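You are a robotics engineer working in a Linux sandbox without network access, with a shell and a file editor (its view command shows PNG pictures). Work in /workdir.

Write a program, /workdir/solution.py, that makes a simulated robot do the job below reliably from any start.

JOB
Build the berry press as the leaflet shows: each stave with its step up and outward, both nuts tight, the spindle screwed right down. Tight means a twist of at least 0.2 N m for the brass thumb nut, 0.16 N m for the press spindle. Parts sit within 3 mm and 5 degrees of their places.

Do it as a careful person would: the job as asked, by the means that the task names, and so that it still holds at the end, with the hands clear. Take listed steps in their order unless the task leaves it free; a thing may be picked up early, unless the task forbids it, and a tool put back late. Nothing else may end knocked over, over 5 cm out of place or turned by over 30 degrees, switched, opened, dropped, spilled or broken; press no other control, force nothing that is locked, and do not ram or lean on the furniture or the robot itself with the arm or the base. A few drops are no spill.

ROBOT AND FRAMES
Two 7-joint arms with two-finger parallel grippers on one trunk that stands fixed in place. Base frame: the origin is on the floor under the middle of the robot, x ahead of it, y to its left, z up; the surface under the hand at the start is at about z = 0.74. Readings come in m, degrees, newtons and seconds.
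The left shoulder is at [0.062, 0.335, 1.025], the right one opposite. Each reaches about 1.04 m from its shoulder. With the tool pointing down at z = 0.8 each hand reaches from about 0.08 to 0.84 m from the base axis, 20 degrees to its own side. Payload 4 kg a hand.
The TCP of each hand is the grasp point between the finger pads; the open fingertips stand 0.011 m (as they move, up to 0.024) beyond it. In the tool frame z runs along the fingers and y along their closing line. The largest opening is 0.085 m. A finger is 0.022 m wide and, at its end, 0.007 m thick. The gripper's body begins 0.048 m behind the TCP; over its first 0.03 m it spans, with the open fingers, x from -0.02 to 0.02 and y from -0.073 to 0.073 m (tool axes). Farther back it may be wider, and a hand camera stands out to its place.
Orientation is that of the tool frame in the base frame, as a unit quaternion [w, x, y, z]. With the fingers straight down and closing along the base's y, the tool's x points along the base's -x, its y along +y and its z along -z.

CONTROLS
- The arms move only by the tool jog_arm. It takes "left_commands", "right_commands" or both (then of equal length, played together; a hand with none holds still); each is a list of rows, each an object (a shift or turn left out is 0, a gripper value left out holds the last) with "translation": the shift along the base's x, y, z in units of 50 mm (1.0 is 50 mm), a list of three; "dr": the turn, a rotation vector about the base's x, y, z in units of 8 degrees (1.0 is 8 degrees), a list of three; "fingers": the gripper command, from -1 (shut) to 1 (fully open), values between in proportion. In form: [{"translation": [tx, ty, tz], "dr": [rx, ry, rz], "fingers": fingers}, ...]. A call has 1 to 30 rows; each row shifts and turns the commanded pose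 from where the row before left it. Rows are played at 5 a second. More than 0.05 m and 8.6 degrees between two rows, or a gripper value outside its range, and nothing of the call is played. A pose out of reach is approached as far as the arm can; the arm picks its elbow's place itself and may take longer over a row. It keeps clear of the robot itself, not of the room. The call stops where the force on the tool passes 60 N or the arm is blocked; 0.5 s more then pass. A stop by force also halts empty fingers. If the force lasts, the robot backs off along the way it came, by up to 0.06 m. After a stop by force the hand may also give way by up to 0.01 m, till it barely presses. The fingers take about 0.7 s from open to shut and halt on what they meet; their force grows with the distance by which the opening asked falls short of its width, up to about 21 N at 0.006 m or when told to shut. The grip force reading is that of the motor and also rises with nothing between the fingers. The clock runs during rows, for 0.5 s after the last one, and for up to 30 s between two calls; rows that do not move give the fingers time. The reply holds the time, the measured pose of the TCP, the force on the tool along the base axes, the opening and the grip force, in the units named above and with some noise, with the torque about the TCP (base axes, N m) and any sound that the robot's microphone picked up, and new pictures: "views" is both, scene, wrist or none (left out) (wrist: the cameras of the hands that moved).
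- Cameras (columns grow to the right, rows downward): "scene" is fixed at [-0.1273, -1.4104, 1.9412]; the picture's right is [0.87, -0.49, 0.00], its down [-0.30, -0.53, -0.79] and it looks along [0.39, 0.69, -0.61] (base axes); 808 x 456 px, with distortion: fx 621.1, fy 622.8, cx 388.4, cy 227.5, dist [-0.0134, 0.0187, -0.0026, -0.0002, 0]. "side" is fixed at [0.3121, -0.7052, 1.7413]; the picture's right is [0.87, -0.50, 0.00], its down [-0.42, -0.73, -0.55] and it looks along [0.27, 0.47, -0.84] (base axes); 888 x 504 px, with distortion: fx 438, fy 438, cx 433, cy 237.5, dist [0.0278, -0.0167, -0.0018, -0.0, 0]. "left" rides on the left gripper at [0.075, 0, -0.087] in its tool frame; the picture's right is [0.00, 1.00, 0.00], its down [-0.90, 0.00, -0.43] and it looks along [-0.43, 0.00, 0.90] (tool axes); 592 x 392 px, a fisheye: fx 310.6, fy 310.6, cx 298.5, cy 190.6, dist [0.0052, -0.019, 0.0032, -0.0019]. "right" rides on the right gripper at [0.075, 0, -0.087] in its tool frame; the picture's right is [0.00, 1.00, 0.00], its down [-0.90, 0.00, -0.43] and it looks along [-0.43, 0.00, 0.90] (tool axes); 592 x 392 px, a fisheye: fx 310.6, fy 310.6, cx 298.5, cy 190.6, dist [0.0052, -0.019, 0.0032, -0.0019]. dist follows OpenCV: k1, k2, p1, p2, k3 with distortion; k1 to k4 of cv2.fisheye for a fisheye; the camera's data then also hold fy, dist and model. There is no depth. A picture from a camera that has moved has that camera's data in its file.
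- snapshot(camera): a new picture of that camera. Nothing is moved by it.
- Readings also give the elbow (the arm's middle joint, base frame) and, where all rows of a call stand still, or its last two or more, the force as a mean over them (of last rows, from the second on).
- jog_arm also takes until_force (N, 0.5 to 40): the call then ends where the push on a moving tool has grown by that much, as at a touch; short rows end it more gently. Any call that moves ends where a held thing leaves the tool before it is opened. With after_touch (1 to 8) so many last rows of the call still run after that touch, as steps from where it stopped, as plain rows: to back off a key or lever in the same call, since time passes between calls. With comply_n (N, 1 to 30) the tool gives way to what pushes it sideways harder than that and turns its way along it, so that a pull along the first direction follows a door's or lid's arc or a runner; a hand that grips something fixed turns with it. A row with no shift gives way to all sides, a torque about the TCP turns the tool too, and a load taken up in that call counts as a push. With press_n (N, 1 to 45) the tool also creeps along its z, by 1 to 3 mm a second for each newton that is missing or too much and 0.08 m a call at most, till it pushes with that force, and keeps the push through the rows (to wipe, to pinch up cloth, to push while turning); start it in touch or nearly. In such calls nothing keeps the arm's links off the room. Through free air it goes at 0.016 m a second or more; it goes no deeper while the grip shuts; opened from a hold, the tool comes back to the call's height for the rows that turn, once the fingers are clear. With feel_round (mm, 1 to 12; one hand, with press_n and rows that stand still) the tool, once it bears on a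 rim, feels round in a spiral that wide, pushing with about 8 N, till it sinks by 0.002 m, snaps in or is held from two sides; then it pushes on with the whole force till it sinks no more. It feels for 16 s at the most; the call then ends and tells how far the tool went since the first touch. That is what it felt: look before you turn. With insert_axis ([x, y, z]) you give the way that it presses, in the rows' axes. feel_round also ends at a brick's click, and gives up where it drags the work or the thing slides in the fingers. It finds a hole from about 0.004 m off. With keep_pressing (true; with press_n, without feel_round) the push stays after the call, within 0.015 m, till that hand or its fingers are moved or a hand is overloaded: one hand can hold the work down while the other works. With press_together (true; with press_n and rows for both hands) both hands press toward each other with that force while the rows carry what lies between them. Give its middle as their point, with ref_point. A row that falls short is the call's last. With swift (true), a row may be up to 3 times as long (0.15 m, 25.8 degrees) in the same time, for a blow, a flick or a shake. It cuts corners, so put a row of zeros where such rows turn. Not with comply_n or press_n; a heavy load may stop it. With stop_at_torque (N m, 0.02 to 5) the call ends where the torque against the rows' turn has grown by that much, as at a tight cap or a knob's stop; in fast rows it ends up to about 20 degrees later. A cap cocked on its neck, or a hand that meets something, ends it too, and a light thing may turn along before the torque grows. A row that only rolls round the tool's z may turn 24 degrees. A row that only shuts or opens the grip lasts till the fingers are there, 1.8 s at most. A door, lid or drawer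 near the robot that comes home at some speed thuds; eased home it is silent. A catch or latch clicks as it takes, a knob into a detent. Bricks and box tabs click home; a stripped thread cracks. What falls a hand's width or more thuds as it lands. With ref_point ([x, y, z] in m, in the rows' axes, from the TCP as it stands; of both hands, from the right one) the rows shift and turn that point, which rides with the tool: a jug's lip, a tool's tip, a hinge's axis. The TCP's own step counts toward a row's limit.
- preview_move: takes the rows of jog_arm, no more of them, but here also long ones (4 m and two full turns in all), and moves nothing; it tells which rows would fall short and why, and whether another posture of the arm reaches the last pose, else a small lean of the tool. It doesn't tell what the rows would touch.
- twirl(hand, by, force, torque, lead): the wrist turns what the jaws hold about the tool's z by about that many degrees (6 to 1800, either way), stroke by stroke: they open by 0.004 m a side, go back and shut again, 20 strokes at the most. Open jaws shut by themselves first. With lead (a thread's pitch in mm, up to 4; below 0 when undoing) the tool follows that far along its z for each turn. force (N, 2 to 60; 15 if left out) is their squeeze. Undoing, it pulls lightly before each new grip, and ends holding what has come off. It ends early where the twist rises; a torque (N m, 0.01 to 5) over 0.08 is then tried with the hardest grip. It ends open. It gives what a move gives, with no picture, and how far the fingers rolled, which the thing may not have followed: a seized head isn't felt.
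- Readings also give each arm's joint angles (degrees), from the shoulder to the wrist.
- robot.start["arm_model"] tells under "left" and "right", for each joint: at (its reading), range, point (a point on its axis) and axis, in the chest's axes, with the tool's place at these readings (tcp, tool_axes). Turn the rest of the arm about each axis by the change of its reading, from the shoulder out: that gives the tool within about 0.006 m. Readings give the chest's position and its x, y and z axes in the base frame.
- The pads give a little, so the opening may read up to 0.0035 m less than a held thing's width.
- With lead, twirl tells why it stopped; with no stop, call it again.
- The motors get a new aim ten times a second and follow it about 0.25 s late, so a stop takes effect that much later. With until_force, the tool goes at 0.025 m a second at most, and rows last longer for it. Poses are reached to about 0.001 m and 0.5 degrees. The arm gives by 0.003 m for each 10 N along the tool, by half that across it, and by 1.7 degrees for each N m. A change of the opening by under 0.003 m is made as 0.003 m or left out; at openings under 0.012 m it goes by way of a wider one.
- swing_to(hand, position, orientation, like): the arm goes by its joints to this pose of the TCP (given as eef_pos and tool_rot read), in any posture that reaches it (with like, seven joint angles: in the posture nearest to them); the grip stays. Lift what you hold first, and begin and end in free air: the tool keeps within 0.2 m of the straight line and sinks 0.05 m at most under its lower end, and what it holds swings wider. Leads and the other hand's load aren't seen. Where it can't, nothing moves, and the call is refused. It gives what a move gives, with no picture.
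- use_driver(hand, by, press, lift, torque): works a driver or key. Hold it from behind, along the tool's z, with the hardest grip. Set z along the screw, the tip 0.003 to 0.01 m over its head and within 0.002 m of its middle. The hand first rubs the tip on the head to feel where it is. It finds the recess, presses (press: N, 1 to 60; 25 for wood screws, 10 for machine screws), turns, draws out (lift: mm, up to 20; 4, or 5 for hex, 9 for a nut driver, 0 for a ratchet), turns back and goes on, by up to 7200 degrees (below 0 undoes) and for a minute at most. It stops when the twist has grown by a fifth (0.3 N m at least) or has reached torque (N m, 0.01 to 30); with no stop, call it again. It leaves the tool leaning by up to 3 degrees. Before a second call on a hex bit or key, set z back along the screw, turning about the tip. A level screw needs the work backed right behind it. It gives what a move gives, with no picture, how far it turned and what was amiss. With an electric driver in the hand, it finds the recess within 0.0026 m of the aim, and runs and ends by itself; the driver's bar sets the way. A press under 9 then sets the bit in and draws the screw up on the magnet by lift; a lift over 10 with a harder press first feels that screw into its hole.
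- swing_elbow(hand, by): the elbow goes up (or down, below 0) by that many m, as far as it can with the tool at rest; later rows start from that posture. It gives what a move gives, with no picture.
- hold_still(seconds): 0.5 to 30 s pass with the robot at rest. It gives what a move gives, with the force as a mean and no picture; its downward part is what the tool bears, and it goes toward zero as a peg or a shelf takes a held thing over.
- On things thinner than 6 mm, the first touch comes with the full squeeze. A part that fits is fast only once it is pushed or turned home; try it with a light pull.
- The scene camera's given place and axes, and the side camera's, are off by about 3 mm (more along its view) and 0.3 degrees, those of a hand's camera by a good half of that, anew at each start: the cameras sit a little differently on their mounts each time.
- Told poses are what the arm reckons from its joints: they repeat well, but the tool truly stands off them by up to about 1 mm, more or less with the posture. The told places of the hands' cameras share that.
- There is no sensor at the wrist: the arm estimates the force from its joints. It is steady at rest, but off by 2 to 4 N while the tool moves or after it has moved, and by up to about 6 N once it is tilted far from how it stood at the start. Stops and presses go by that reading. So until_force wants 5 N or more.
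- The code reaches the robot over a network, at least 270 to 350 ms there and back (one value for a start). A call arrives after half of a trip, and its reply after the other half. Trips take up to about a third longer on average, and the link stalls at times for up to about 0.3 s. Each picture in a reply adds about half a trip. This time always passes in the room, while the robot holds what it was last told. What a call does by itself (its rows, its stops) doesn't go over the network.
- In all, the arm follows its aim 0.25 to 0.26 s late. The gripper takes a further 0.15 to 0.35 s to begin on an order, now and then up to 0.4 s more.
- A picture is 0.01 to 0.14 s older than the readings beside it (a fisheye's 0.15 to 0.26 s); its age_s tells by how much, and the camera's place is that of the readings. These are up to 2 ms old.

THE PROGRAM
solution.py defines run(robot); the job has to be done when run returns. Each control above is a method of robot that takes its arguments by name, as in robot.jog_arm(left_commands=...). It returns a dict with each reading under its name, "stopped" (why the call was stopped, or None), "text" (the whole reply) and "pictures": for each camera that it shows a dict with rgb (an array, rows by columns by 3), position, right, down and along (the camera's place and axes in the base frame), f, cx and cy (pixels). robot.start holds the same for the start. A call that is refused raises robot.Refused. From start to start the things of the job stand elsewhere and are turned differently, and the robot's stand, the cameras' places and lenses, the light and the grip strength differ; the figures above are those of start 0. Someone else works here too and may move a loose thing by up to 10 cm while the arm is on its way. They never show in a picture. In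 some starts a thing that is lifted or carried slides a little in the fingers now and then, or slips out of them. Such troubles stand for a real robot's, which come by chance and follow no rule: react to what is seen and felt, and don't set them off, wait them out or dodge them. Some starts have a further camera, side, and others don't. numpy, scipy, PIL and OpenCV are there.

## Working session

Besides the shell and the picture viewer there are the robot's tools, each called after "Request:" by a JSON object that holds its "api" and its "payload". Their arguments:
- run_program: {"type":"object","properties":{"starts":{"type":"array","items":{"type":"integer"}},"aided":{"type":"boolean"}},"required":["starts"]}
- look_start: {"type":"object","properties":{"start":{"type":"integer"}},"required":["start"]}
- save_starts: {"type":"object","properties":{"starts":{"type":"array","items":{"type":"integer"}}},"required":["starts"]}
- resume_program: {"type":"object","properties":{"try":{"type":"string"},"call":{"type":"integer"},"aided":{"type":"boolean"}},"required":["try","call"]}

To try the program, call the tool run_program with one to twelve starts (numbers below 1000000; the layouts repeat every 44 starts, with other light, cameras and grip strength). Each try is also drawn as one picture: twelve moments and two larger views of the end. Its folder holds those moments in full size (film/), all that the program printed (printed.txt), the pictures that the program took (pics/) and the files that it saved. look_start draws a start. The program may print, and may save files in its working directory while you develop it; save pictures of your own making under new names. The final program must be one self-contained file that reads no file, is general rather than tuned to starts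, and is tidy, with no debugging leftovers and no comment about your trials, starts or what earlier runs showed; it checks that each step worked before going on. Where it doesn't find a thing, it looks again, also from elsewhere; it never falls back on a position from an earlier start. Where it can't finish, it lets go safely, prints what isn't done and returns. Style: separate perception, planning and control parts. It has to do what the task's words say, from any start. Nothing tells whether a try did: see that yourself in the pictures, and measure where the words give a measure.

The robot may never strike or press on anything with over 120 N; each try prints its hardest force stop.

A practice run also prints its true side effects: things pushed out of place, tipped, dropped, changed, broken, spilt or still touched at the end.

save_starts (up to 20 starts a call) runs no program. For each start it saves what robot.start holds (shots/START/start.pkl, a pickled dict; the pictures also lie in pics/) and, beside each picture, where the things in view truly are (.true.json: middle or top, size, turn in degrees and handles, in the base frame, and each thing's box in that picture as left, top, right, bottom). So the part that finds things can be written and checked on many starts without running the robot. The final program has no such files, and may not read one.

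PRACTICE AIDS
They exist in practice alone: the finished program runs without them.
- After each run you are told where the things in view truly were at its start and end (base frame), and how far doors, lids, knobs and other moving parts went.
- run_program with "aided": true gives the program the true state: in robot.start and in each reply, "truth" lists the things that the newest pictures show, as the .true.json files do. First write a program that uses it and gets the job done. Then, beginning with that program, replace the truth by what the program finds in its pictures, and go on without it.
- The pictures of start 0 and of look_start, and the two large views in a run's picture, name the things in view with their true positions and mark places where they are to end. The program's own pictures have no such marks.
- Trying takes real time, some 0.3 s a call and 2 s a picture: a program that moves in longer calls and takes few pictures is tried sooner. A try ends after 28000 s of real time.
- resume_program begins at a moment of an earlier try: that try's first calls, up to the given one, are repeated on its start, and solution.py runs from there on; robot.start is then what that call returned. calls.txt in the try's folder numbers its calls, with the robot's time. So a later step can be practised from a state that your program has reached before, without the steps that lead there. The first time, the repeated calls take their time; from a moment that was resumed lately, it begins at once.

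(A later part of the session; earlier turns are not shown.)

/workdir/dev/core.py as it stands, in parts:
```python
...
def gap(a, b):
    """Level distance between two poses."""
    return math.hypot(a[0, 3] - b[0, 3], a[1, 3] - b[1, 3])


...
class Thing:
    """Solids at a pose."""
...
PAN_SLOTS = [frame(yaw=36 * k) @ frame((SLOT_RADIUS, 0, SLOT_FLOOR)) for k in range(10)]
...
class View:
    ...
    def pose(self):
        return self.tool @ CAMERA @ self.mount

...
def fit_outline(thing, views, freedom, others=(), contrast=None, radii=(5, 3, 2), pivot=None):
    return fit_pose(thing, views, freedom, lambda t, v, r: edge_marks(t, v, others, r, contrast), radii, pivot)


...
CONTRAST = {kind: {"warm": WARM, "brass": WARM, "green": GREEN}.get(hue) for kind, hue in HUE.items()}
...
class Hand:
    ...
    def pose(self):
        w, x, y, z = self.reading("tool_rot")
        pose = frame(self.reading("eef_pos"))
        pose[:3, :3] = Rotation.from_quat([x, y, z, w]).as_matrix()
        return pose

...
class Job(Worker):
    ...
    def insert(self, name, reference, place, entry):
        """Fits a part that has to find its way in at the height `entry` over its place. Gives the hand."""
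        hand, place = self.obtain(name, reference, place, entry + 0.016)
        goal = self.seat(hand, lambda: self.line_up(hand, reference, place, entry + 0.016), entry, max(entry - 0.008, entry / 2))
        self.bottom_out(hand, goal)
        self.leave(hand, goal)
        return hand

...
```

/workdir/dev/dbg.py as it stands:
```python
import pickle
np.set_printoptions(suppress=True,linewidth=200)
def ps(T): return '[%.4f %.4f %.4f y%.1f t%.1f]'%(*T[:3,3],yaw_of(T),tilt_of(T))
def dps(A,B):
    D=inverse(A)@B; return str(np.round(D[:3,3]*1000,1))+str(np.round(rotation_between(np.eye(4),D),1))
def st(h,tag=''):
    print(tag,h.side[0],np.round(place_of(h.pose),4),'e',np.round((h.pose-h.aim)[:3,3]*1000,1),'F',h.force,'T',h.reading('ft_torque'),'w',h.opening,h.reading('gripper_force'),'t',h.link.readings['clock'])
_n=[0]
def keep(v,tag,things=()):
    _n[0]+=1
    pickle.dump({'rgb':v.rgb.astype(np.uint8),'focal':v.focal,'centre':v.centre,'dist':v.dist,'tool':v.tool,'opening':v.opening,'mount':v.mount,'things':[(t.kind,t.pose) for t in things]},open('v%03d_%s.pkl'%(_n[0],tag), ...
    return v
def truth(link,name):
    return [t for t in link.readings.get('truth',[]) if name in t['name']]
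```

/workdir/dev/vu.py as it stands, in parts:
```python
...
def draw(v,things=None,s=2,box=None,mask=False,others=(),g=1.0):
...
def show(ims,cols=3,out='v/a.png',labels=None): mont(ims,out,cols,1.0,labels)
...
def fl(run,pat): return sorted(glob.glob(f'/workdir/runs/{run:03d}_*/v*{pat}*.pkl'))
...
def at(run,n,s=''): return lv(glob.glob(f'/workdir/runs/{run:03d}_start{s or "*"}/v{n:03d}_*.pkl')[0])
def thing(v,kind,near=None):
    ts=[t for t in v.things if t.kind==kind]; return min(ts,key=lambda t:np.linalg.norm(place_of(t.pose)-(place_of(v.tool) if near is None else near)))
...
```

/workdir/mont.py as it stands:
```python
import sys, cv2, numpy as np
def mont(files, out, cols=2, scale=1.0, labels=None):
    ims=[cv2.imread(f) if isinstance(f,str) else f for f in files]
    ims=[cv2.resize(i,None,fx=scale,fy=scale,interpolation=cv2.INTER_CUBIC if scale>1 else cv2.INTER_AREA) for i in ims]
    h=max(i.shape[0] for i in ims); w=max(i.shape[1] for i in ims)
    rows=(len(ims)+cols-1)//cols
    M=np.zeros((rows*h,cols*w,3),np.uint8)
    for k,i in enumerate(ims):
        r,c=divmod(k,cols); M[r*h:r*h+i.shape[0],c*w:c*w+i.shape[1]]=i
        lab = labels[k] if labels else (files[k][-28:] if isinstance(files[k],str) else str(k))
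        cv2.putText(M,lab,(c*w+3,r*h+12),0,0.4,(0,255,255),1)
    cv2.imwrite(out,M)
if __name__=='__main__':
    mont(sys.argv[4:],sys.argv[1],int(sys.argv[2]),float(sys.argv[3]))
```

```bash
cd /workdir; head -60 runs/047_start0/log.txt | cut -c1-210
```

```text
[612] == step 18 the beam
[614] l 8 {} d [ -2.2 -82.6 104.9] e [ 0.9 -1.8  0.1] [ 0.2 -0.3  0. ] F [2.2 1.  1.9] [26.0, 33.0, -25.0, 65.6, 13.8, 84.1, 36.7] <travel move go
[616] l 12 {} d [-17.2 -20.2   0. ] e [ 0.2 -2.3  0.2] [-0.   0.5  0.2] F [-0.4  1.2  0.6] [39.0, 31.2, -4.8, 65.7, 2.2, 83.5, -48.3] <travel move go
[617] locate base 2 [0.2 0.6 0. ][ 0.   0.  -0.2] 0.76 625 <measure
[619] l 15 {} d [ 126.2  380.7 -222.6] e [ 1.3 -2.4 -0.5] [0.6 0.3 0.2] F [-0.6  0.8  3. ] [-7.1, 43.2, -7.0, 88.5, 7.1, 49.0, 27.1] <travel move go
[620] locate beam 1 [ 1.3 -0.2  0. ][ 0.   0.  -0.1] 0.91 375 <measure
[621] l 1 {} d [ -1.    0.9 -28. ] e [ 1.1 -2.1  0.7] [0.6 0.3 0.3] F [2.1 0.7 2.6] [-7.0, 45.6, -6.7, 89.8, 7.5, 45.3, 26.9] <reach_for move go
[622] l 1 {} d [-1.  2.  0.] e [ 1.2 -2.2  0.3] [0.6 0.3 0.3] F [2.5 1.  3.1] [-7.3, 45.6, -6.7, 90.0, 7.5, 45.2, 27.1] <reach_for settle go
[623] l 4 {'until_force': 10} d [  0.   0. -22.] e [ 0.9 -2.  -0.7] [0.6 0.3 0.3] F [1.6 2.7 3.2] [-7.1, 47.8, -6.4, 90.6, 7.8, 42.3, 26.8] <touch touch go
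[623] touch [  0.   0. -22.] False went -23.0 [0.5769 0.3608 0.7652 y-29.8 t179.4] [1.6 2.7 3.2]
[623] grip beam left [0.5760 0.3628 0.7659 y-30.1 t180.0] lean0
[624] opening 0.0338
[625] l 3 {} d [ 0.  0. 30.] e [ 0.3 -1.3 -0.1] [0.4 0.4 0.3] F [ 0.4 -0.2 -1.9] [-7.4, 44.8, -6.8, 89.8, 7.4, 46.2, 27.2] <take move go
[626] locate_held beam 1 [ 0.1  0.3 -0.7][-0.1 -0.2 -0.4] 0.93 183 <measure_load
[627] l 16 {} d [-105.4 -382.3  178.5] e [ 1.2 -2.2  0.3] [ 0.2 -0.1  0.2] F [ 3.3  0.1 -0.7] [27.1, 37.1, -25.0, 70.7, 15.3, 75.4, 37.9] <travel move go
[628] locate_held beam 1 [-0.2  0.  -0.6][-0.   1.   0.1] 0.82 188 <measure_load
[628] locate base 1 [ 0.3 -0.9  0. ][ 0.  0. -0.] 0.89 231 <line_up
[629] l 2 {} d [  0.   -0.3 -12.3] e [ 1.3 -1.6 -0.3] [0.5 0.  0.3] F [ 1.1  1.3 -0.4] [28.0, 38.2, -24.4, 71.2, 16.2, 74.8, 37.1] <seat move go
[630] l 1 {} d [-1.1  1.3  0. ] e [ 1.5 -2.2 -0.2] [0.5 0.  0.3] F [ 1.4 -0.2 -0.3] [27.9, 38.0, -24.4, 71.4, 16.2, 74.6, 37.0] <seat settle go
[631] l 1 {} d [-0.3  0.7  0. ] e [ 1.6 -1.4 -0.5] [0.5 0.  0.3] F [ 1.3 -0.4 -0.3] [27.7, 37.9, -24.5, 71.7, 16.1, 74.5, 37.1] <seat settle go
[632] l 1 {} d [-0.1 -0.7  0. ] e [ 1.1 -1.6  0.3] [0.5 0.  0.3] F [ 1.2  0.1 -1.2] [27.9, 37.9, -24.5, 71.6, 16.1, 74.6, 37.0] <seat settle go
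[633] l 1 {} d [0.4 0.2 0. ] e [ 0.7 -1.7  0.2] [0.5 0.  0.3] F [ 1.2  0.2 -1.2] [27.9, 37.9, -24.5, 71.6, 16.1, 74.6, 37.0] <seat settle go
[634] l 8 {'until_force': 6.0} d [  0.   0. -15.] e [ 1.2 -2.1 -0. ] [0.5 0.  0.3] F [ 0.5 -1.  -1.7] [27.9, 38.6, -24.2, 73.2, 16.5, 72.4, 36.7] <touch touch go
[634] touch [ -0.  -0. -15.] False went -15.2 [0.4702 -0.0203 0.9200 y90.4 t0.5] [ 0.5 -1.  -1.7]
[635] l 6 {'until_force': 7} d [ 1.1 -2.  -7.2] e [0. 0. 0.] [0. 0. 0.] F [-0.4 -0.2  0.5] [27.8, 39.0, -24.2, 74.0, 16.6, 71.2, 36.6] <touch touch go
[635] touch [ -0.  -0. -34.] True went -7.2 [0.4702 -0.0202 0.9128 y90.4 t0.4] [-0.4 -0.2  0.5]
[635] TROUBLE the beam does not go all the way down < persist go fit_beam insert bottom_out
[636] r 1 {} d [0. 0. 0.] e [0. 0. 0.] [0. 0. 0.] F [-0.6  0.1 -0.7] [-33.0, -9.2, 8.7, 108.5, 1.5, 80.6, -3.8] <clear_hands withdraw go
[637] l 6 {} d [ 0.  0. 60.] e [ 0.  -0.1  0.3] [0.1 0.1 0. ] F [ 1.3 -1.3 -2.4] [28.2, 36.4, -24.7, 67.0, 15.4, 80.5, 38.0] <clear_hands withdraw go
[638] l 15 {} d [  65.5  317.9 -113.1] e [ 0.3  0.9 -1.2] [ 0.2 -0.1 -0.3] F [ 0.8  2.4 -1.2] [2.9, 32.6, -1.3, 93.3, 0.9, 54.9, -4.4] <travel move go
[639] locate_held beam 1 [-0.   0.2  0.1][-0.   0.1  0.1] 1.00 185 <measure_load
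[640] l 11 {'until_force': 8} d [  0.    0.1 -60.1] e [ 0.2  1.  -1.2] [ 0.2 -0.1 -0.2] F [ 3.1  1.5 -1.2] [2.9, 37.9, -1.1, 96.9, 1.0, 45.9, -4.4] <withdraw put_away go
[641] l 12 {'until_force': 6.0} d [  0.5   1.  -60.9] e [0. 0. 0.] [0. 0. 0.] F [ 1.   0.  -0.2] [3.1, 44.1, -0.9, 99.0, 1.1, 37.6, -4.5] <touch touch go
[641] touch [ -0.  -0. -70.] True went -59.7 [0.5366 0.2981 0.7391 y179.7 t0.3] [ 1.   0.  -0.2]
[643] l 5 {} d [ 0.7  0.1 50. ] e [0.2 0.5 0.2] [ 0.2 -0.2 -0.2] F [-0.6 -0.3  0.9] [3.0, 38.9, -1.0, 97.2, 1.0, 44.5, -4.5] <let_go move go
[644] l 15 {} d [-296.8  202.4  264. ] e [-0.1  0.7 -0.9] [ 0.4  0.2 -0.3] F [2.5 1.2 2.5] [-19.3, -9.8, 19.6, 108.6, 3.7, 80.5, -6.6] <travel move go
[646] l 13 {} d [120. -70. -10.] e [ 0.2  1.2 -1.3] [ 0.3  0.  -0. ] F [1.1 1.1 2. ] [1.7, -20.4, 23.8, 124.5, -4.0, 46.4, 49.9] <travel move go
[648] l 8 {} d [300. -60.   0.] e [ 1.   0.5 -0.9] [ 0.5 -0.1  0. ] F [2.6 1.5 4.1] [7.1, 23.0, 18.2, 79.3, -12.5, 54.1, 38.4] <travel move go
[650] l 8 {} d [   0. -320.    0.] e [ 0.   0.8 -1. ] [ 0.5 -0.2  0.1] F [0.  2.4 2.9] [41.4, 34.2, 20.8, 61.4, -0.2, 63.5, -1.2] <travel move go
[652] l 6 {} d [-160.  160.    0.] e [-1.4  1.2 -1.3] [ 0.3 -0.4 -0.2] F [1.8 0.4 4.4] [42.0, 3.7, 22.5, 104.3, 9.5, 48.8, 0.4] <travel move go
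[654] l 5 {} d [-140. -130.    0.] e [-0.6  1.2 -0.9] [ 0.2 -0.2 -0.3] F [1.4 1.  2.1] [61.0, -1.0, 1.2, 111.2, 30.9, 57.6, -48.5] <travel move go
[656] l 13 {} d [-120.  420.   10.] e [-0.8  1.1 -0.9] [0.  0.3 0. ] F [ 2.5 -0.9  3.7] [42.8, -26.9, 55.4, 109.2, 21.9, 87.4, -36.8] <travel move go
[659] r 13 {} d [121.7  69.   -9.5] e [-0.3 -0.1 -0.3] [-0.3  0.   0. ] F [ 0.9 -1.1  1. ] [-12.1, -18.7, 15.1, 124.2, -11.5, 47.5, 58.4] <travel move go
[661] r 8 {} d [300.  60.   0.] e [-0.6 -1.2 -0.3] [-0.1  0.1  0.1] F [ 0.4 -1.2 -1.1] [-1.9, 22.7, 4.9, 78.8, -5.4, 53.9, 33.3] <travel move go
[663] r 8 {} d [  0. 320.   0.] e [-0.3 -1.3 -0.3] [-0.   0.1 -0. ] F [ 0.3 -0.7  0.1] [34.0, 33.5, 6.8, 61.1, 8.9, 64.0, -6.4] <travel move go
[665] r 6 {} d [-160. -160.    0.] e [-0.6 -0.5  0.3] [0.1 0.1 0.1] F [ 0.  -2.5  2. ] [27.9, 4.0, 7.6, 103.3, 10.4, 49.6, -0.6] <travel move go
[667] r 5 {} d [-140.  130.    0.] e [-1.2 -0.3 -0.6] [-0.   0.1 -0. ] F [ 0.  -2.3  0.8] [47.1, -0.6, -12.5, 110.6, 30.6, 57.7, -48.4] <travel move go
[668] survey  MISSING []
[668] == step 18 the beam
[669] r 13 {} d [-120. -420.   10.] e [-0.8 -0.2  0. ] [ 0.1 -0.  -0. ] F [-1.4 -0.4 -1.2] [24.2, -18.2, 49.5, 109.2, 13.8, 83.1, -22.8] <travel move go
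[672] l 17 {} d [ 228.7 -501.   -41.5] e [ 0.5  0.1 -1.5] [ 0.2  0.1 -0.1] F [1.  1.8 1.6] [17.8, 36.7, -42.5, 65.3, 23.9, 86.5, 29.8] <travel move go
[674] l 12 {} d [-17.2 -20.2   0. ] e [-0.   0.2 -0.3] [-0.1 -0.   0.2] F [2.7 0.7 2.7] [29.9, 32.4, -22.1, 66.1, 11.7, 83.5, -54.9] <travel move go
[675] locate base 2 [ 0.2 -0.6  0. ][0.  0.  0.2] 0.77 614 <measure
[677] l 13 {} d [  84.5  318.2 -222.6] e [ 0.3  0.5 -0.2] [0.1 0.  0. ] F [1.3 1.  4.5] [-6.9, 40.0, -16.6, 97.7, 15.3, 44.5, -17.0] <travel move go
[678] locate beam 1 [-0.4 -1.3  0. ][ 0.   0.  -0.1] 0.89 372 <measure
[679] l 1 {} d [  0.4   1.2 -28. ] e [ 0.1 -0.1 -0.3] [ 0.1 -0.   0.1] F [ 1.5 -1.1  2.6] [-6.2, 42.8, -15.4, 98.8, 16.2, 40.5, -17.7] <reach_for move go
[680] l 4 {'until_force': 10} d [  0.   0. -22.] e [ 0.4  0.6 -0.6] [ 0.1 -0.   0.1] F [2.  0.2 3.8] [-5.6, 45.1, -14.4, 99.4, 17.0, 37.6, -18.2] <touch touch go
[680] touch [  0.   0. -22.] False went -22.3 [0.5369 0.2989 0.7653 y0.0 t179.9] [2.  0.2 3.8]
[680] grip beam left [0.5365 0.2983 0.7659 y-0.1 t180.0] lean0
[681] opening 0.0338
```

```bash
cd /workdir; cat src/c_vision.py; cat dev/ed.py
```

```text
# =====================================================================================
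# Perception
# =====================================================================================

CAMERA = frame((0.075, 0, -0.087)) @ turned((0, -25.5, 0)) @ frame(yaw=90)
WARM = np.array([0.7, 0.2, -0.7])
GREEN = np.array([-0.55, 0.6, -0.55])
BRIGHT = np.array([0.58, 0.58, 0.58])


class View:
    """One picture of a hand's fisheye camera, with the hand's pose at that moment."""

    def __init__(self, picture, tcp, opening, mount=np.eye(4)):
        self.rgb = np.asarray(picture["rgb"], np.float32)
        self.focal = np.array([picture["f"], picture.get("fy", picture["f"])])
        self.centre = np.array([picture["cx"], picture["cy"]])
        self.dist = np.asarray(picture["dist"], float)
        u, _, vt = np.linalg.svd(np.array([picture["right"], picture["down"], picture["along"]]).T)
        self.tool = frame(tcp)
        self.tool[:3, :3] = u @ vt @ CAMERA[:3, :3].T
        self.opening, self.mount = opening, mount
        self._free = None

    @property
    def pose(self):
        return self.tool @ CAMERA @ self.mount

    @property
    def eye(self):
        return place_of(self.pose)

    def _stretch(self, angle):
        square = angle * angle
        k = self.dist
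        return 1 + square * (k[0] + square * (k[1] + square * (k[2] + square * k[3])))

    def project(self, points, pose=None):
        q = apply(inverse(self.pose if pose is None else pose), points)
        r = np.maximum(np.hypot(q[..., 0], q[..., 1]), 1e-12)
        angle = np.minimum(np.arctan2(r, q[..., 2]), 1.4)
        return q[..., :2] * (angle * self._stretch(angle) / r)[..., None] * self.focal + self.centre

    def rays(self, pixels):
        flat = (np.asarray(pixels, float) - self.centre) / self.focal
        r = np.maximum(np.linalg.norm(flat, axis=-1), 1e-12)
        angle = r
        for _ in range(6):
            angle = r / self._stretch(np.minimum(angle, 1.4))
        local = np.concatenate([flat * (np.sin(angle) / r)[..., None], np.cos(angle)[..., None]], axis=-1)
        return local @ self.pose[:3, :3].T

    def on_level(self, pixels, z):
        rays = self.rays(pixels)
        return self.eye + rays * ((z - self.eye[2]) / np.minimum(rays[..., 2], -1e-3))[..., None]

    @property
    def free(self):
        """1 where the picture shows the room, 0 on the own fingers and beyond the lens."""
        if self._free is None:
            height, width = self.rgb.shape[:2]
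            covered = np.ones((height, width), np.uint8)
            cv2.circle(covered, tuple(int(c) for c in self.centre), int(1.04 * self.focal[0]), 0, -1)
            solids = gripper(self.tool, self.opening).solids
            for group in (solids[:1], solids[1:4], solids[4:5], solids[5:8]):
                self.blot(covered, np.vstack([apply(self.tool @ s.pose, s.surface(0.02)) for s in group]))
            covered[int(self.centre[1] + 0.53 * self.focal[1]):] = 1
            self._free = 1 - cv2.dilate(covered, np.ones((5, 5), np.uint8)).astype(np.float32)
        return self._free

    def silhouette(self, thing):
        covered = np.zeros(self.rgb.shape[:2], np.uint8)
        for solid in thing.solids:
            self.blot(covered, apply(thing.pose @ solid.pose, solid.surface(0.01)))
        return cv2.dilate(covered, np.ones((3, 3), np.uint8))

    def blot(self, mask, points):
        """Marks the convex hull of these points in a mask of the picture's size."""
        cv2.fillConvexPoly(mask, cv2.convexHull(np.round(self.project(points)).astype(np.int32)), 1)

    @staticmethod
    def sample(image, pixels):
        """The image at these pixels; zero beyond its borders."""
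        pixels = np.asarray(pixels, np.float32)
        count = pixels[..., 0].size
        grid = np.zeros((max(1, -(-count // 1024)) * 1024, 2), np.float32)
        grid[:count] = pixels.reshape(-1, 2)
        values = cv2.remap(image, grid.reshape(-1, 1024, 2), None, cv2.INTER_LINEAR)
        return values.reshape(-1, *image.shape[2:])[:count].reshape(pixels.shape[:-1] + image.shape[2:])

    def shows(self, points, things=()):
        """Which of the points are in the picture and hidden by none of the things."""
        seen = self.sample(self.free, self.project(points)) > 0.99
        sight = points - self.eye
        short = 1 - 0.001 / np.linalg.norm(sight, axis=1)
        for thing in things:
            seen &= thing.entries(self.eye, sight).min(axis=0) > short
        return seen


def nudge(step):
    """A small change of pose from three shifts and a rotation vector."""
    return frame(step[:3]) @ turned(step[3:])


def visible_outline(thing, view, others):
    """Points on the thing's silhouette in this view, with their image normals pointing inward."""
    spacing = max(0.0012, 0.007 * np.linalg.norm(place_of(thing.pose) - view.eye))
    points, normals = [np.zeros((0, 3))], [np.zeros((0, 2))]
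    for solid in thing.solids:
        place = thing.pose @ solid.pose
        rows = solid.outline(apply(inverse(place), view.eye), spacing) if solid.paint else []
        if not len(rows):
            continue
        point = apply(place, rows[:, 0])
        tangent, inward = rows[:, 1] @ place[:3, :3].T, rows[:, 2] @ place[:3, :3].T
        keep = view.shows(point - 0.0002 * inward, [thing, *others])
        behind = thing.entries(view.eye, point - 0.0006 * inward - view.eye)
        for other, entry in zip(thing.solids, behind):
            if other is not solid and other.paint == solid.paint:
                keep &= ~np.isfinite(entry)
        pixel = view.project(point)
        along = unit(view.project(point + 1e-4 * tangent) - pixel)
        normal = np.stack([-along[:, 1], along[:, 0]], axis=1)
        normal *= np.where(np.sum(normal * (view.project(point + 1e-4 * inward) - pixel), axis=1) < 0, -1, 1)[:, None]
        points.append(point[keep])
        normals.append(normal[keep])
    return np.vstack(points), np.vstack(normals)


def find_edges(view, pixels, normals, radius, contrast):
    """The strongest colour step along each normal: its offset in pixels and its strength."""
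    offsets = np.arange(-radius - 1.5, radius + 1.75, 0.5)
    line = pixels[:, None] + offsets[None, :, None] * normals[:, None]
    along = np.stack([normals[:, 1], -normals[:, 0]], axis=1)[:, None]
    profile = sum(view.sample(view.rgb, line + t * along) for t in (-1, 0, 1)) / 3
    change = profile[:, 4:] + profile[:, 3:-1] - profile[:, 1:-3] - profile[:, :-4]
    strength = np.linalg.norm(change, axis=2) / 2
    if contrast is not None:
        strength *= np.clip(3 * (change @ contrast) / (2 * strength + 1e-6), 0, 1)
    free = view.sample(view.free, line) > 0.99
    strength *= free[:, 4:] & free[:, :-4]
    offsets = offsets[2:-2]
    inner = strength[:, 1:-1]
    peaks = inner * ((inner >= strength[:, :-2]) & (inner > strength[:, 2:]))
    best = np.argmax(np.sqrt(peaks) * np.exp(-0.3 * (offsets[1:-1] / radius) ** 2), axis=1)
    rows = np.arange(len(pixels))
    a, b, c = strength[rows, best], strength[rows, best + 1], strength[rows, best + 2]
    fine = np.clip(0.5 * (a - c) / np.minimum(a - 2 * b + c, -1e-6), -0.5, 0.5)
    return offsets[best + 1] + 0.5 * fine, peaks[rows, best]


def spot_map(view, size, place):
    """How much each pixel looks like the middle of a dark spot of this size near the place."""
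    sigma = max(0.9, 0.3 * view.focal[0] * size / np.linalg.norm(place - view.eye))
    grey = np.log(view.rgb.mean(axis=2) + 8)
    return cv2.GaussianBlur(grey, (0, 0), 2.2 * sigma) - cv2.GaussianBlur(grey, (0, 0), sigma)


def find_spots(view, points, size, radius):
    """The pixel of a dark spot of this size near each point, and how distinct it is."""
    depth = spot_map(view, size, points.mean(axis=0))
    span = np.arange(-radius - 1, radius + 2)
    window = np.round(view.project(points))[:, None, None] + np.stack(np.meshgrid(span, span), axis=-1)
    values = view.sample(depth, window)
    rows = np.arange(len(points))
    i, j = np.unravel_index(values[:, 1:-1, 1:-1].reshape(len(points), -1).argmax(axis=1), (len(span) - 2,) * 2)
    i, j = i + 1, j + 1
    top = values[rows, i, j]
    fine, is_peak = [], np.ones(len(points), bool)
    for a, c in ((values[rows, i, j - 1], values[rows, i, j + 1]), (values[rows, i - 1, j], values[rows, i + 1, j])):
        fine.append(np.clip(0.5 * (a - c) / np.minimum(a - 2 * top + c, -1e-6), -0.5, 0.5))
        is_peak &= (top >= a) & (top >= c)
    return window[rows, i, j] + np.stack(fine, axis=1), top * is_peak


class Fit:
    """A fitted pose; support is the share of the expected marks that were found in their places."""

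    def __init__(self, pose, support, count):
        self.pose, self.support, self.count = pose, support, count

    def good(self, support=0.5, count=12):
        return self.support >= support and self.count >= count


def edge_marks(thing, view, others, radius, contrast):
    points, normals = visible_outline(thing, view, others)
    if not len(points):
        return points, normals, normals, np.zeros(0)
    pixels = view.project(points)
    offset, strength = find_edges(view, pixels, normals, radius, contrast)
    return points, pixels + offset[:, None] * normals, normals, np.clip((strength - 6) / 18, 0, 1)


def spot_marks(thing, view, others, radius, spots, size):
    points = apply(thing.pose, spots)
    points = points[view.shows(points + 0.0005 * thing.pose[:3, 2], [thing, *others])]
    if not len(points):
        return points, np.zeros((0, 2)), np.zeros((0, 2)), np.zeros(0)
    pixels, depth = find_spots(view, points, size, int(math.ceil(radius)))
    normals = np.repeat(np.eye(2), len(points), axis=0)
    return np.tile(points, (2, 1)), np.tile(pixels, (2, 1)), normals, np.tile(np.clip((depth - 0.015) / 0.03, 0, 1), 2)


def fit_pose(thing, views, freedom, marks, radii=(5, 3, 2), pivot=None):
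    """Moves the thing till its marks lie where the pictures show them.

    `marks(thing, view, radius)` gives points, the pixels found for them, the directions in
    which these count, and weights. `freedom` is how far the thing may be expected to shift
    and turn, along and about the axes of `pivot`.
    """
    pivot = thing.pose if pivot is None else pivot
    freedom, back = np.array(freedom, float), inverse(pivot)
    free, state = np.flatnonzero(freedom), np.zeros(6)
    support, count = 0.0, 0

    def motion(values):
        return pivot @ nudge(values * freedom) @ back

    for radius in radii:
        now = motion(state)
        found = [marks(thing.at(now @ thing.pose), view, radius) for view in views]
        weights = np.concatenate([f[3] for f in found])
        count = len(weights)
        if count < 4:
            break

        def misses(values):
            move = motion(values) @ inverse(now)
            return np.concatenate([np.sum((view.project(apply(move, points)) - pixels) * normals, axis=1)
                                   for view, (points, pixels, normals, _) in zip(views, found)])

        for scale in (0.6 * radius, 0.4 * radius, 0.25 * radius, 0.25 * radius):
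            miss = misses(state)
            slopes = np.stack([(misses(state + 1e-3 * np.eye(6)[k]) - miss) / 1e-3 for k in free], axis=1)
            weighted = slopes * (weights / (1 + (miss / scale) ** 2) ** 2)[:, None]
            state[free] -= np.linalg.solve(weighted.T @ slopes + np.eye(len(free)), weighted.T @ miss + state[free])
        support = float(np.mean((np.abs(misses(state)) < 1.0) & (weights > 0.2)))
    return Fit(motion(state) @ thing.pose, support, count)


def fit_outline(thing, views, freedom, others=(), contrast=None, radii=(5, 3, 2), pivot=None):
    return fit_pose(thing, views, freedom, lambda t, v, r: edge_marks(t, v, others, r, contrast), radii, pivot)


def fit_holes(pan, views, freedom, others=(), radii=(3, 2), pivot=None):
    return fit_pose(pan, views, freedom, lambda t, v, r: spot_marks(t, v, others, r, PAN_HOLES, 0.003), radii, pivot)


def search_holes(pan, view):
    """The pan, shifted by up to 15 mm and turned by up to 24 degrees so that its holes fall on dark spots."""
    depth = np.clip(spot_map(view, 0.003, place_of(pan.pose)), -0.05, 0.08) * view.free
    span = np.arange(-0.015, 0.0151, 0.00075)
    shifts = np.stack(np.meshgrid(span, span, [0]), axis=-1).reshape(-1, 1, 3)
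    turns = np.arange(-24, 25, 2)
    scores = np.array([view.sample(depth, view.project(apply(pan.pose, shifts + apply(frame(yaw=turn), PAN_HOLES)))).sum(axis=1)
                       for turn in turns])
    turn, shift = np.unravel_index(scores.argmax(), scores.shape)
    return pan.at(pan.pose @ frame(shifts[shift, 0], turns[turn]))


def calibrate_mount(views, pan, others):
    """The camera's true seat on the hand, from views of the pan's holes with the hand turned."""
    seen = []
    for view in views:
        fit = fit_holes(search_holes(pan, view), [view], (0.004, 0.004, 0.002, 0, 0, 3), others)
        if fit.good(0.7, 40):
            points = apply(fit.pose, PAN_HOLES)
            shown = view.shows(points + 0.0005 * UP, [pan.at(fit.pose), *others])
            seen.append((view, PAN_HOLES[shown], find_spots(view, points[shown], 0.003, 2)[0]))
            pan = pan.at(frame((*fit.pose[:2, 3], pan.pose[2, 3]), yaw_of(fit.pose)))
    if len(seen) < 3:
        raise Trouble("the pan's holes were not seen well enough")
    spread = np.array([0.002, 0.002, 0.003, 0.2, 0.2, 0.2])

    def pan_pose(x):
        return pan.pose @ frame((x[6] * 0.001, x[7] * 0.001, 0), x[8])

    def misses(x):
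        mount = nudge(x[:6] * spread)
        return np.concatenate([(view.project(apply(pan_pose(x), holes), view.tool @ CAMERA @ mount) - pixels).ravel()
                               for view, holes, pixels in seen] + [0.7 * x[:6]])

    best = least_squares(misses, least_squares(misses, np.zeros(9)).x, loss="soft_l1", f_scale=0.5).x
    return nudge(best[:6] * spread), pan_pose(best)
def sub(f,a,b,n=1):
    import glob
    f=glob.glob('/workdir/src/%s_*.py'%f)[0] if len(f)==1 else f
    s=open(f).read(); assert s.count(a)>=1,(f,a); assert n!=1 or s.count(a)==1,('many',f,a); open(f,'w').write(s.replace(a,b))
def cut(f,a,b,new):
    import glob
    f=glob.glob('/workdir/src/%s_*.py'%f)[0]
    s=open(f).read(); i=s.index(a); j=s.index(b,i+1) if b else len(s); open(f,'w').write(s[:i]+new+s[j:])
```

```bash
cd /workdir/dev; cat > /tmp/a.py <<'E'
import sys; sys.path.insert(0,'/workdir/dev')
from vu import *
ims=[]
def stand(t,v,o): 
    return fit_outline(t,[v],(0.0007,0.0007,0.0005,1.5,1.5,1.5) if t.kind=='stave' else (0.001,0.001,0.001,1,1,1),o,CONTRAST[t.kind],(4,3,2))
for c in (205,256,277,299,318,339,370,388,408,460,482,528,557,587,612,757):
    v=at(45,c); t=v.things[-1]; o=v.things[:-1]
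    f=stand(t,v,o); neg=[]
    if t.kind=='stave':
        pan=thing(v,'pan')
        for s in PAN_SLOTS:
            g=Thing('stave',pan.pose@s)
            if all(gap(g.pose,x.pose)>0.01 for x in v.things):
                n=stand(g,v,v.things); neg.append('%.2f/%d'%(n.support,n.count))
    print(c,t.kind,dps(t.pose,f.pose),'%.2f'%f.support,f.count,neg)
    if c in (408,370,528,587,557,482): ims.append(draw(v,[t.at(f.pose)],s=2,box=(150,60,450,330),others=o))
show(ims,3)
E
python3 /tmp/a.py
```

```text
205 stave [ 0.1 -0.  -0. ][-0.4  0.  -0.2] 0.79 101 ['0.12/80', '0.05/39', '0.13/38', '0.06/111', '0.07/111', '0.14/111', '0.16/99', '0.06/95', '0.04/92']
256 stave [ 0.   0.1 -0. ][-0.4 -0.  -0.2] 0.76 101 ['0.04/92', '0.01/77', '0.05/37', '0.12/112', '0.12/125', '0.13/111', '0.20/98', '0.04/95']
277 stave [-0.   0.1  0. ][-0.6 -0.1  0.6] 0.59 128 ['0.05/95', '0.03/100', '0.00/80', '0.07/111', '0.08/113', '0.15/112', '0.15/96']
299 stave [0.5 0.  0. ][ 0.2 -0.2  0.3] 0.80 127 ['0.17/99', '0.06/95', '0.13/100', '0.19/112', '0.25/113', '0.13/111']
318 stave [-0.  -0.2 -0. ][ 0.9 -0.3 -0.3] 0.60 87 ['0.21/76', '0.05/100', '0.20/64', '0.18/45', '0.05/37']
339 stave [ 0.  -0.1  0. ][ 0.4 -0.1 -1.1] 0.53 94 ['0.02/41', '0.00/78', '0.01/100', '0.40/45']
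370 stave [ 0.1 -0.1  0. ][ 0.3 -0.5  0.4] 0.65 94 ['0.27/33', '0.00/36', '0.21/76']
388 stave [ 0.4 -0.   0.1][-0.1  0.1  0.9] 0.64 90 ['0.26/46', '0.03/40']
408 stave [-0.   0.1 -0. ][-0.2  0.2 -0.1] 0.71 127 ['0.05/111']
460 stave [0.4 0.  0. ][-0.1  0.   0.4] 0.77 128 ['0.08/109']
482 stave [-0.8 -0.1 -0. ][-0.6  0.2  0.5] 0.53 89 []
528 hoop [-0.5  1.3 -1.6][ 2.7 -0.2 -0. ] 0.76 288 []
557 stamp [ 0.3  0.  -0.5][-0.3  0.1 -0. ] 0.63 89 []
587 post [0.  0.2 0.1][-0.2  0.4  0. ] 0.31 191 []
612 post [ 0.2 -0.2  0.1][0.4 0.4 0. ] 0.30 193 []
757 beam [ 0.6  0.  -1.1][-0.1  0.   0.3] 0.83 367 []
```

View /workdir/v/a.png

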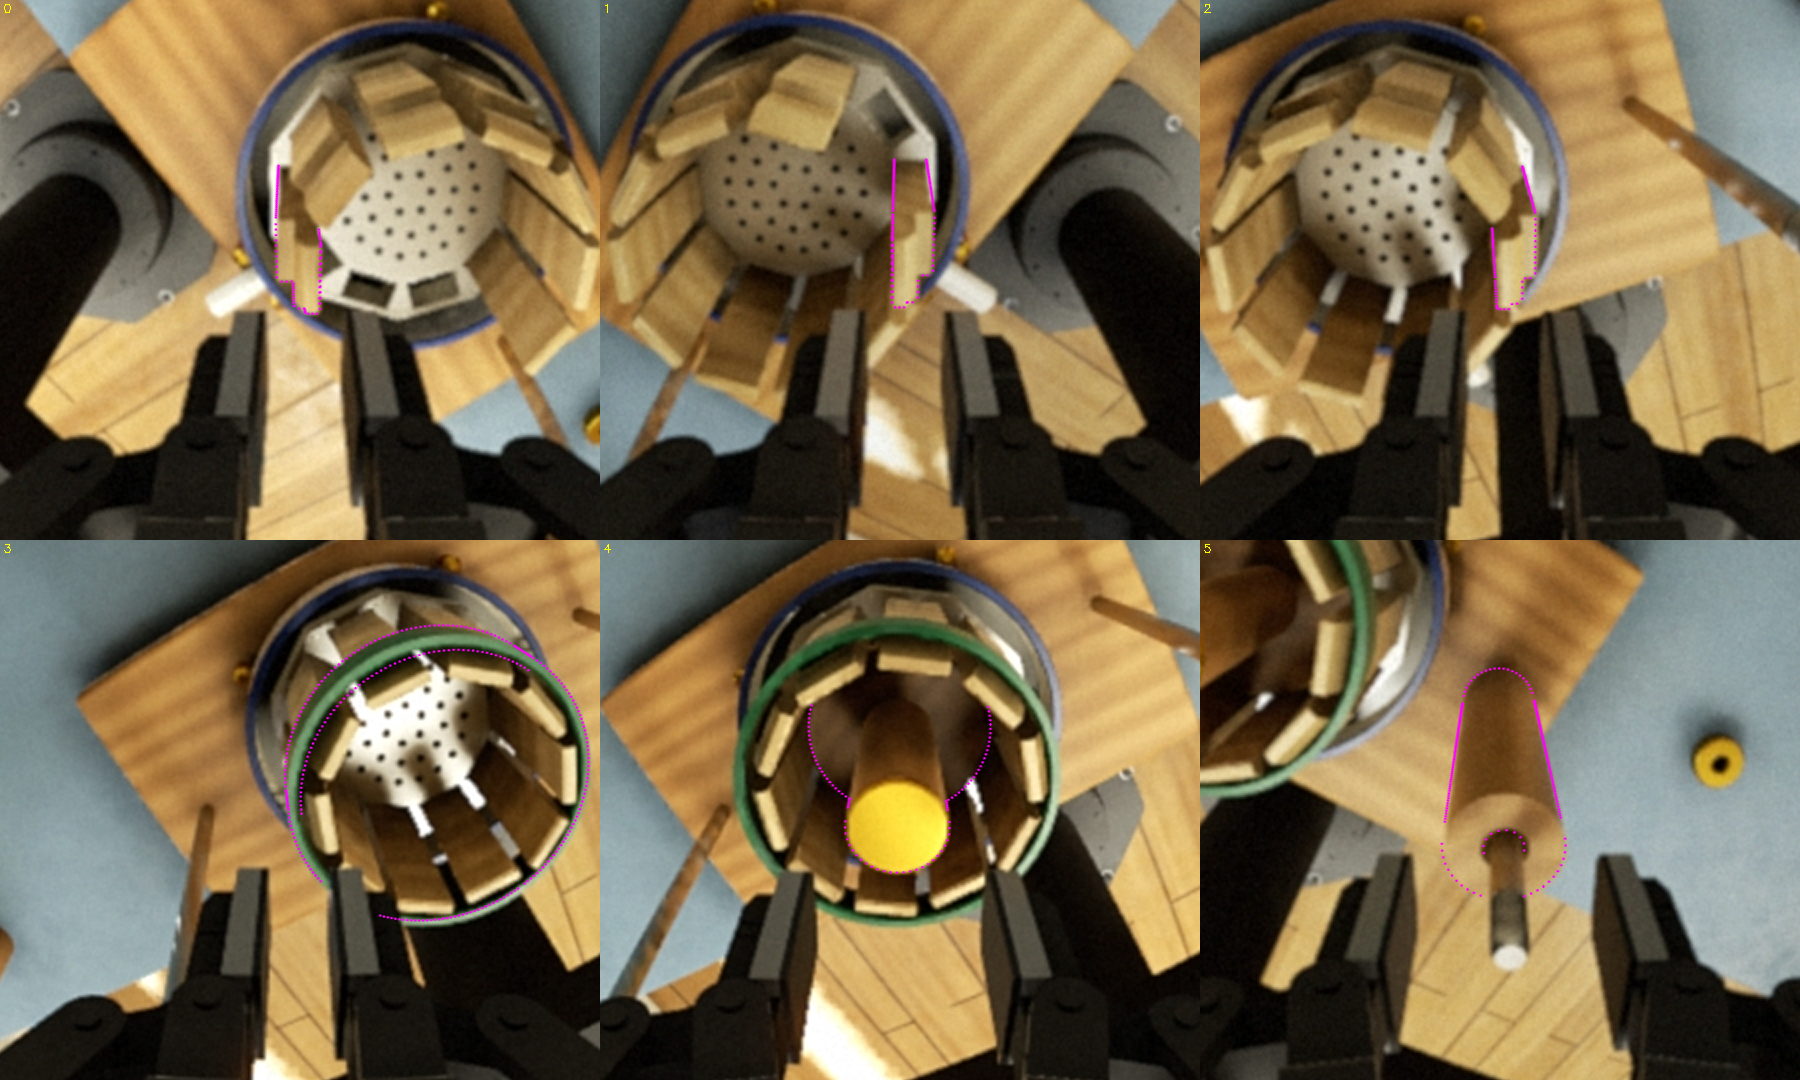

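```bash
cd /workdir/dev; cat > /tmp/a.py <<'E'
import sys; sys.path.insert(0,'/workdir/dev')
from vu import *
def stand(t,vs,o,c): 
    return fit_outline(t,vs,(0.0007,0.0007,0.001,1.5,1.5,1.5),o,c,(4,3,2))
def both(t,vs,o): return ' '.join('%.2f/%d'%(f.support,f.count) for f in (stand(t,vs,o,CONTRAST[t.kind]),stand(t,vs,o,None)))
cs=sorted(int(os.path.basename(f)[1:].split('_')[0]) for f in fl(45,''))
print([c for c in cs if c>500])
end=at(45,914).things
for kind,pos,neg in (('hoop',[531,533],[506,508]),('stamp',[561,563],[531,533]),('post',[587],[561,563]),('post',[612],[591,593]),('beam',[761,763],[615,617]),('nut',[782],[761,763]),('nut',[857],[836,838])):
  try:
    P=[at(45,c) for c in pos]; N=[at(45,c) for c in neg]
    base=thing(P[0],'base')
    t=[x for x in P[0].things if x.kind==kind and gap(x.pose,base.pose)<0.11][-1]
    print(kind,both(t,P,[x for x in P[0].things if x is not t]),'| neg',both(t,N,N[0].things))
  except Exception as e: print(kind,e)
for c in (205,256,277,299,318,339,370,388,408,460,482):
    v=at(45,c); t=v.things[-1]; o=v.things[:-1]; pan=thing(v,'pan')
    neg=[stand(g,[v],v.things,None) for g in (Thing('stave',pan.pose@s) for s in PAN_SLOTS) if all(gap(g.pose,x.pose)>0.01 for x in v.things)]
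    print(c,both(t,[v],o),['%.2f/%d'%(n.support,n.count) for n in neg])
E
python3 /tmp/a.py
```

```text
[506, 508, 511, 520, 522, 528, 531, 533, 536, 545, 547, 557, 561, 563, 566, 575, 577, 587, 591, 593, 596, 603, 605, 612, 615, 617, 620, 626, 628, 640, 648, 650, 652, 654, 656, 661, 663, 665, 667, 669, 674, 676, 679, 686, 688, 699, 707, 709, 711, 713, 715, 720, 722, 724, 726, 728, 733, 735, 738, 747, 749, 757, 761, 763, 766, 771, 773, 782, 785, 788, 799, 801, 803, 805, 807, 811, 813, 815, 817, 819, 822, 825, 832, 836, 838, 841, 846, 848, 857, 860, 863, 875, 877, 879, 881, 883, 888, 890, 892, 894, 896, 899, 906, 910, 914, 916, 919, 928, 931, 935, 936, 947, 948, 955, 963, 965, 967, 969, 971, 976, 978, 980, 982, 984, 991, 993, 995, 997, 999, 1003, 1005, 1007, 1009, 1011, 1017, 1019, 1021, 1023, 1025, 1030, 1032, 1034, 1036, 1038, 1045, 1047, 1049, 1051, 1053, 1058, 1060, 1062, 1064, 1066]
hoop 0.71/605 0.78/577 | neg 0.19/583 0.38/606
stamp 0.34/126 0.54/131 | neg 0.15/190 0.44/190
post 0.31/191 0.80/192 | neg 0.02/287 0.31/283
post 0.30/193 0.89/186 | neg 0.02/286 0.13/287
beam 0.73/469 0.95/469 | neg 0.10/615 0.17/617
nut 0.35/114 0.57/114 | neg 0.00/184 0.16/184
nut 0.42/114 0.50/114 | neg 0.01/184 0.10/184
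205 0.78/101 0.81/99 ['0.44/77', '0.24/38', '0.26/39', '0.18/111', '0.26/112', '0.23/111', '0.34/96', '0.14/95', '0.20/92']
256 0.75/101 0.76/101 ['0.23/102', '0.33/89', '0.19/37', '0.19/112', '0.24/113', '0.26/111', '0.37/97', '0.27/95']
277 0.59/128 0.77/128 ['0.16/95', '0.13/100', '0.31/75', '0.15/111', '0.27/113', '0.24/111', '0.34/96']
299 0.80/127 0.86/128 ['0.32/99', '0.20/95', '0.49/100', '0.22/112', '0.22/113', '0.33/111']
318 0.60/87 0.79/86 ['0.36/74', '0.18/90', '0.19/64', '0.29/45', '0.14/36']
339 0.56/93 0.88/88 ['0.34/38', '0.22/78', '0.16/77', '0.47/45']
370 0.65/94 0.89/92 ['0.37/43', '0.53/36', '0.42/76']
388 0.64/90 0.81/99 ['0.40/45', '0.41/39']
408 0.69/127 0.81/132 ['0.21/111']
460 0.77/128 0.86/128 ['0.29/109']
482 0.52/89 0.75/93 []
```

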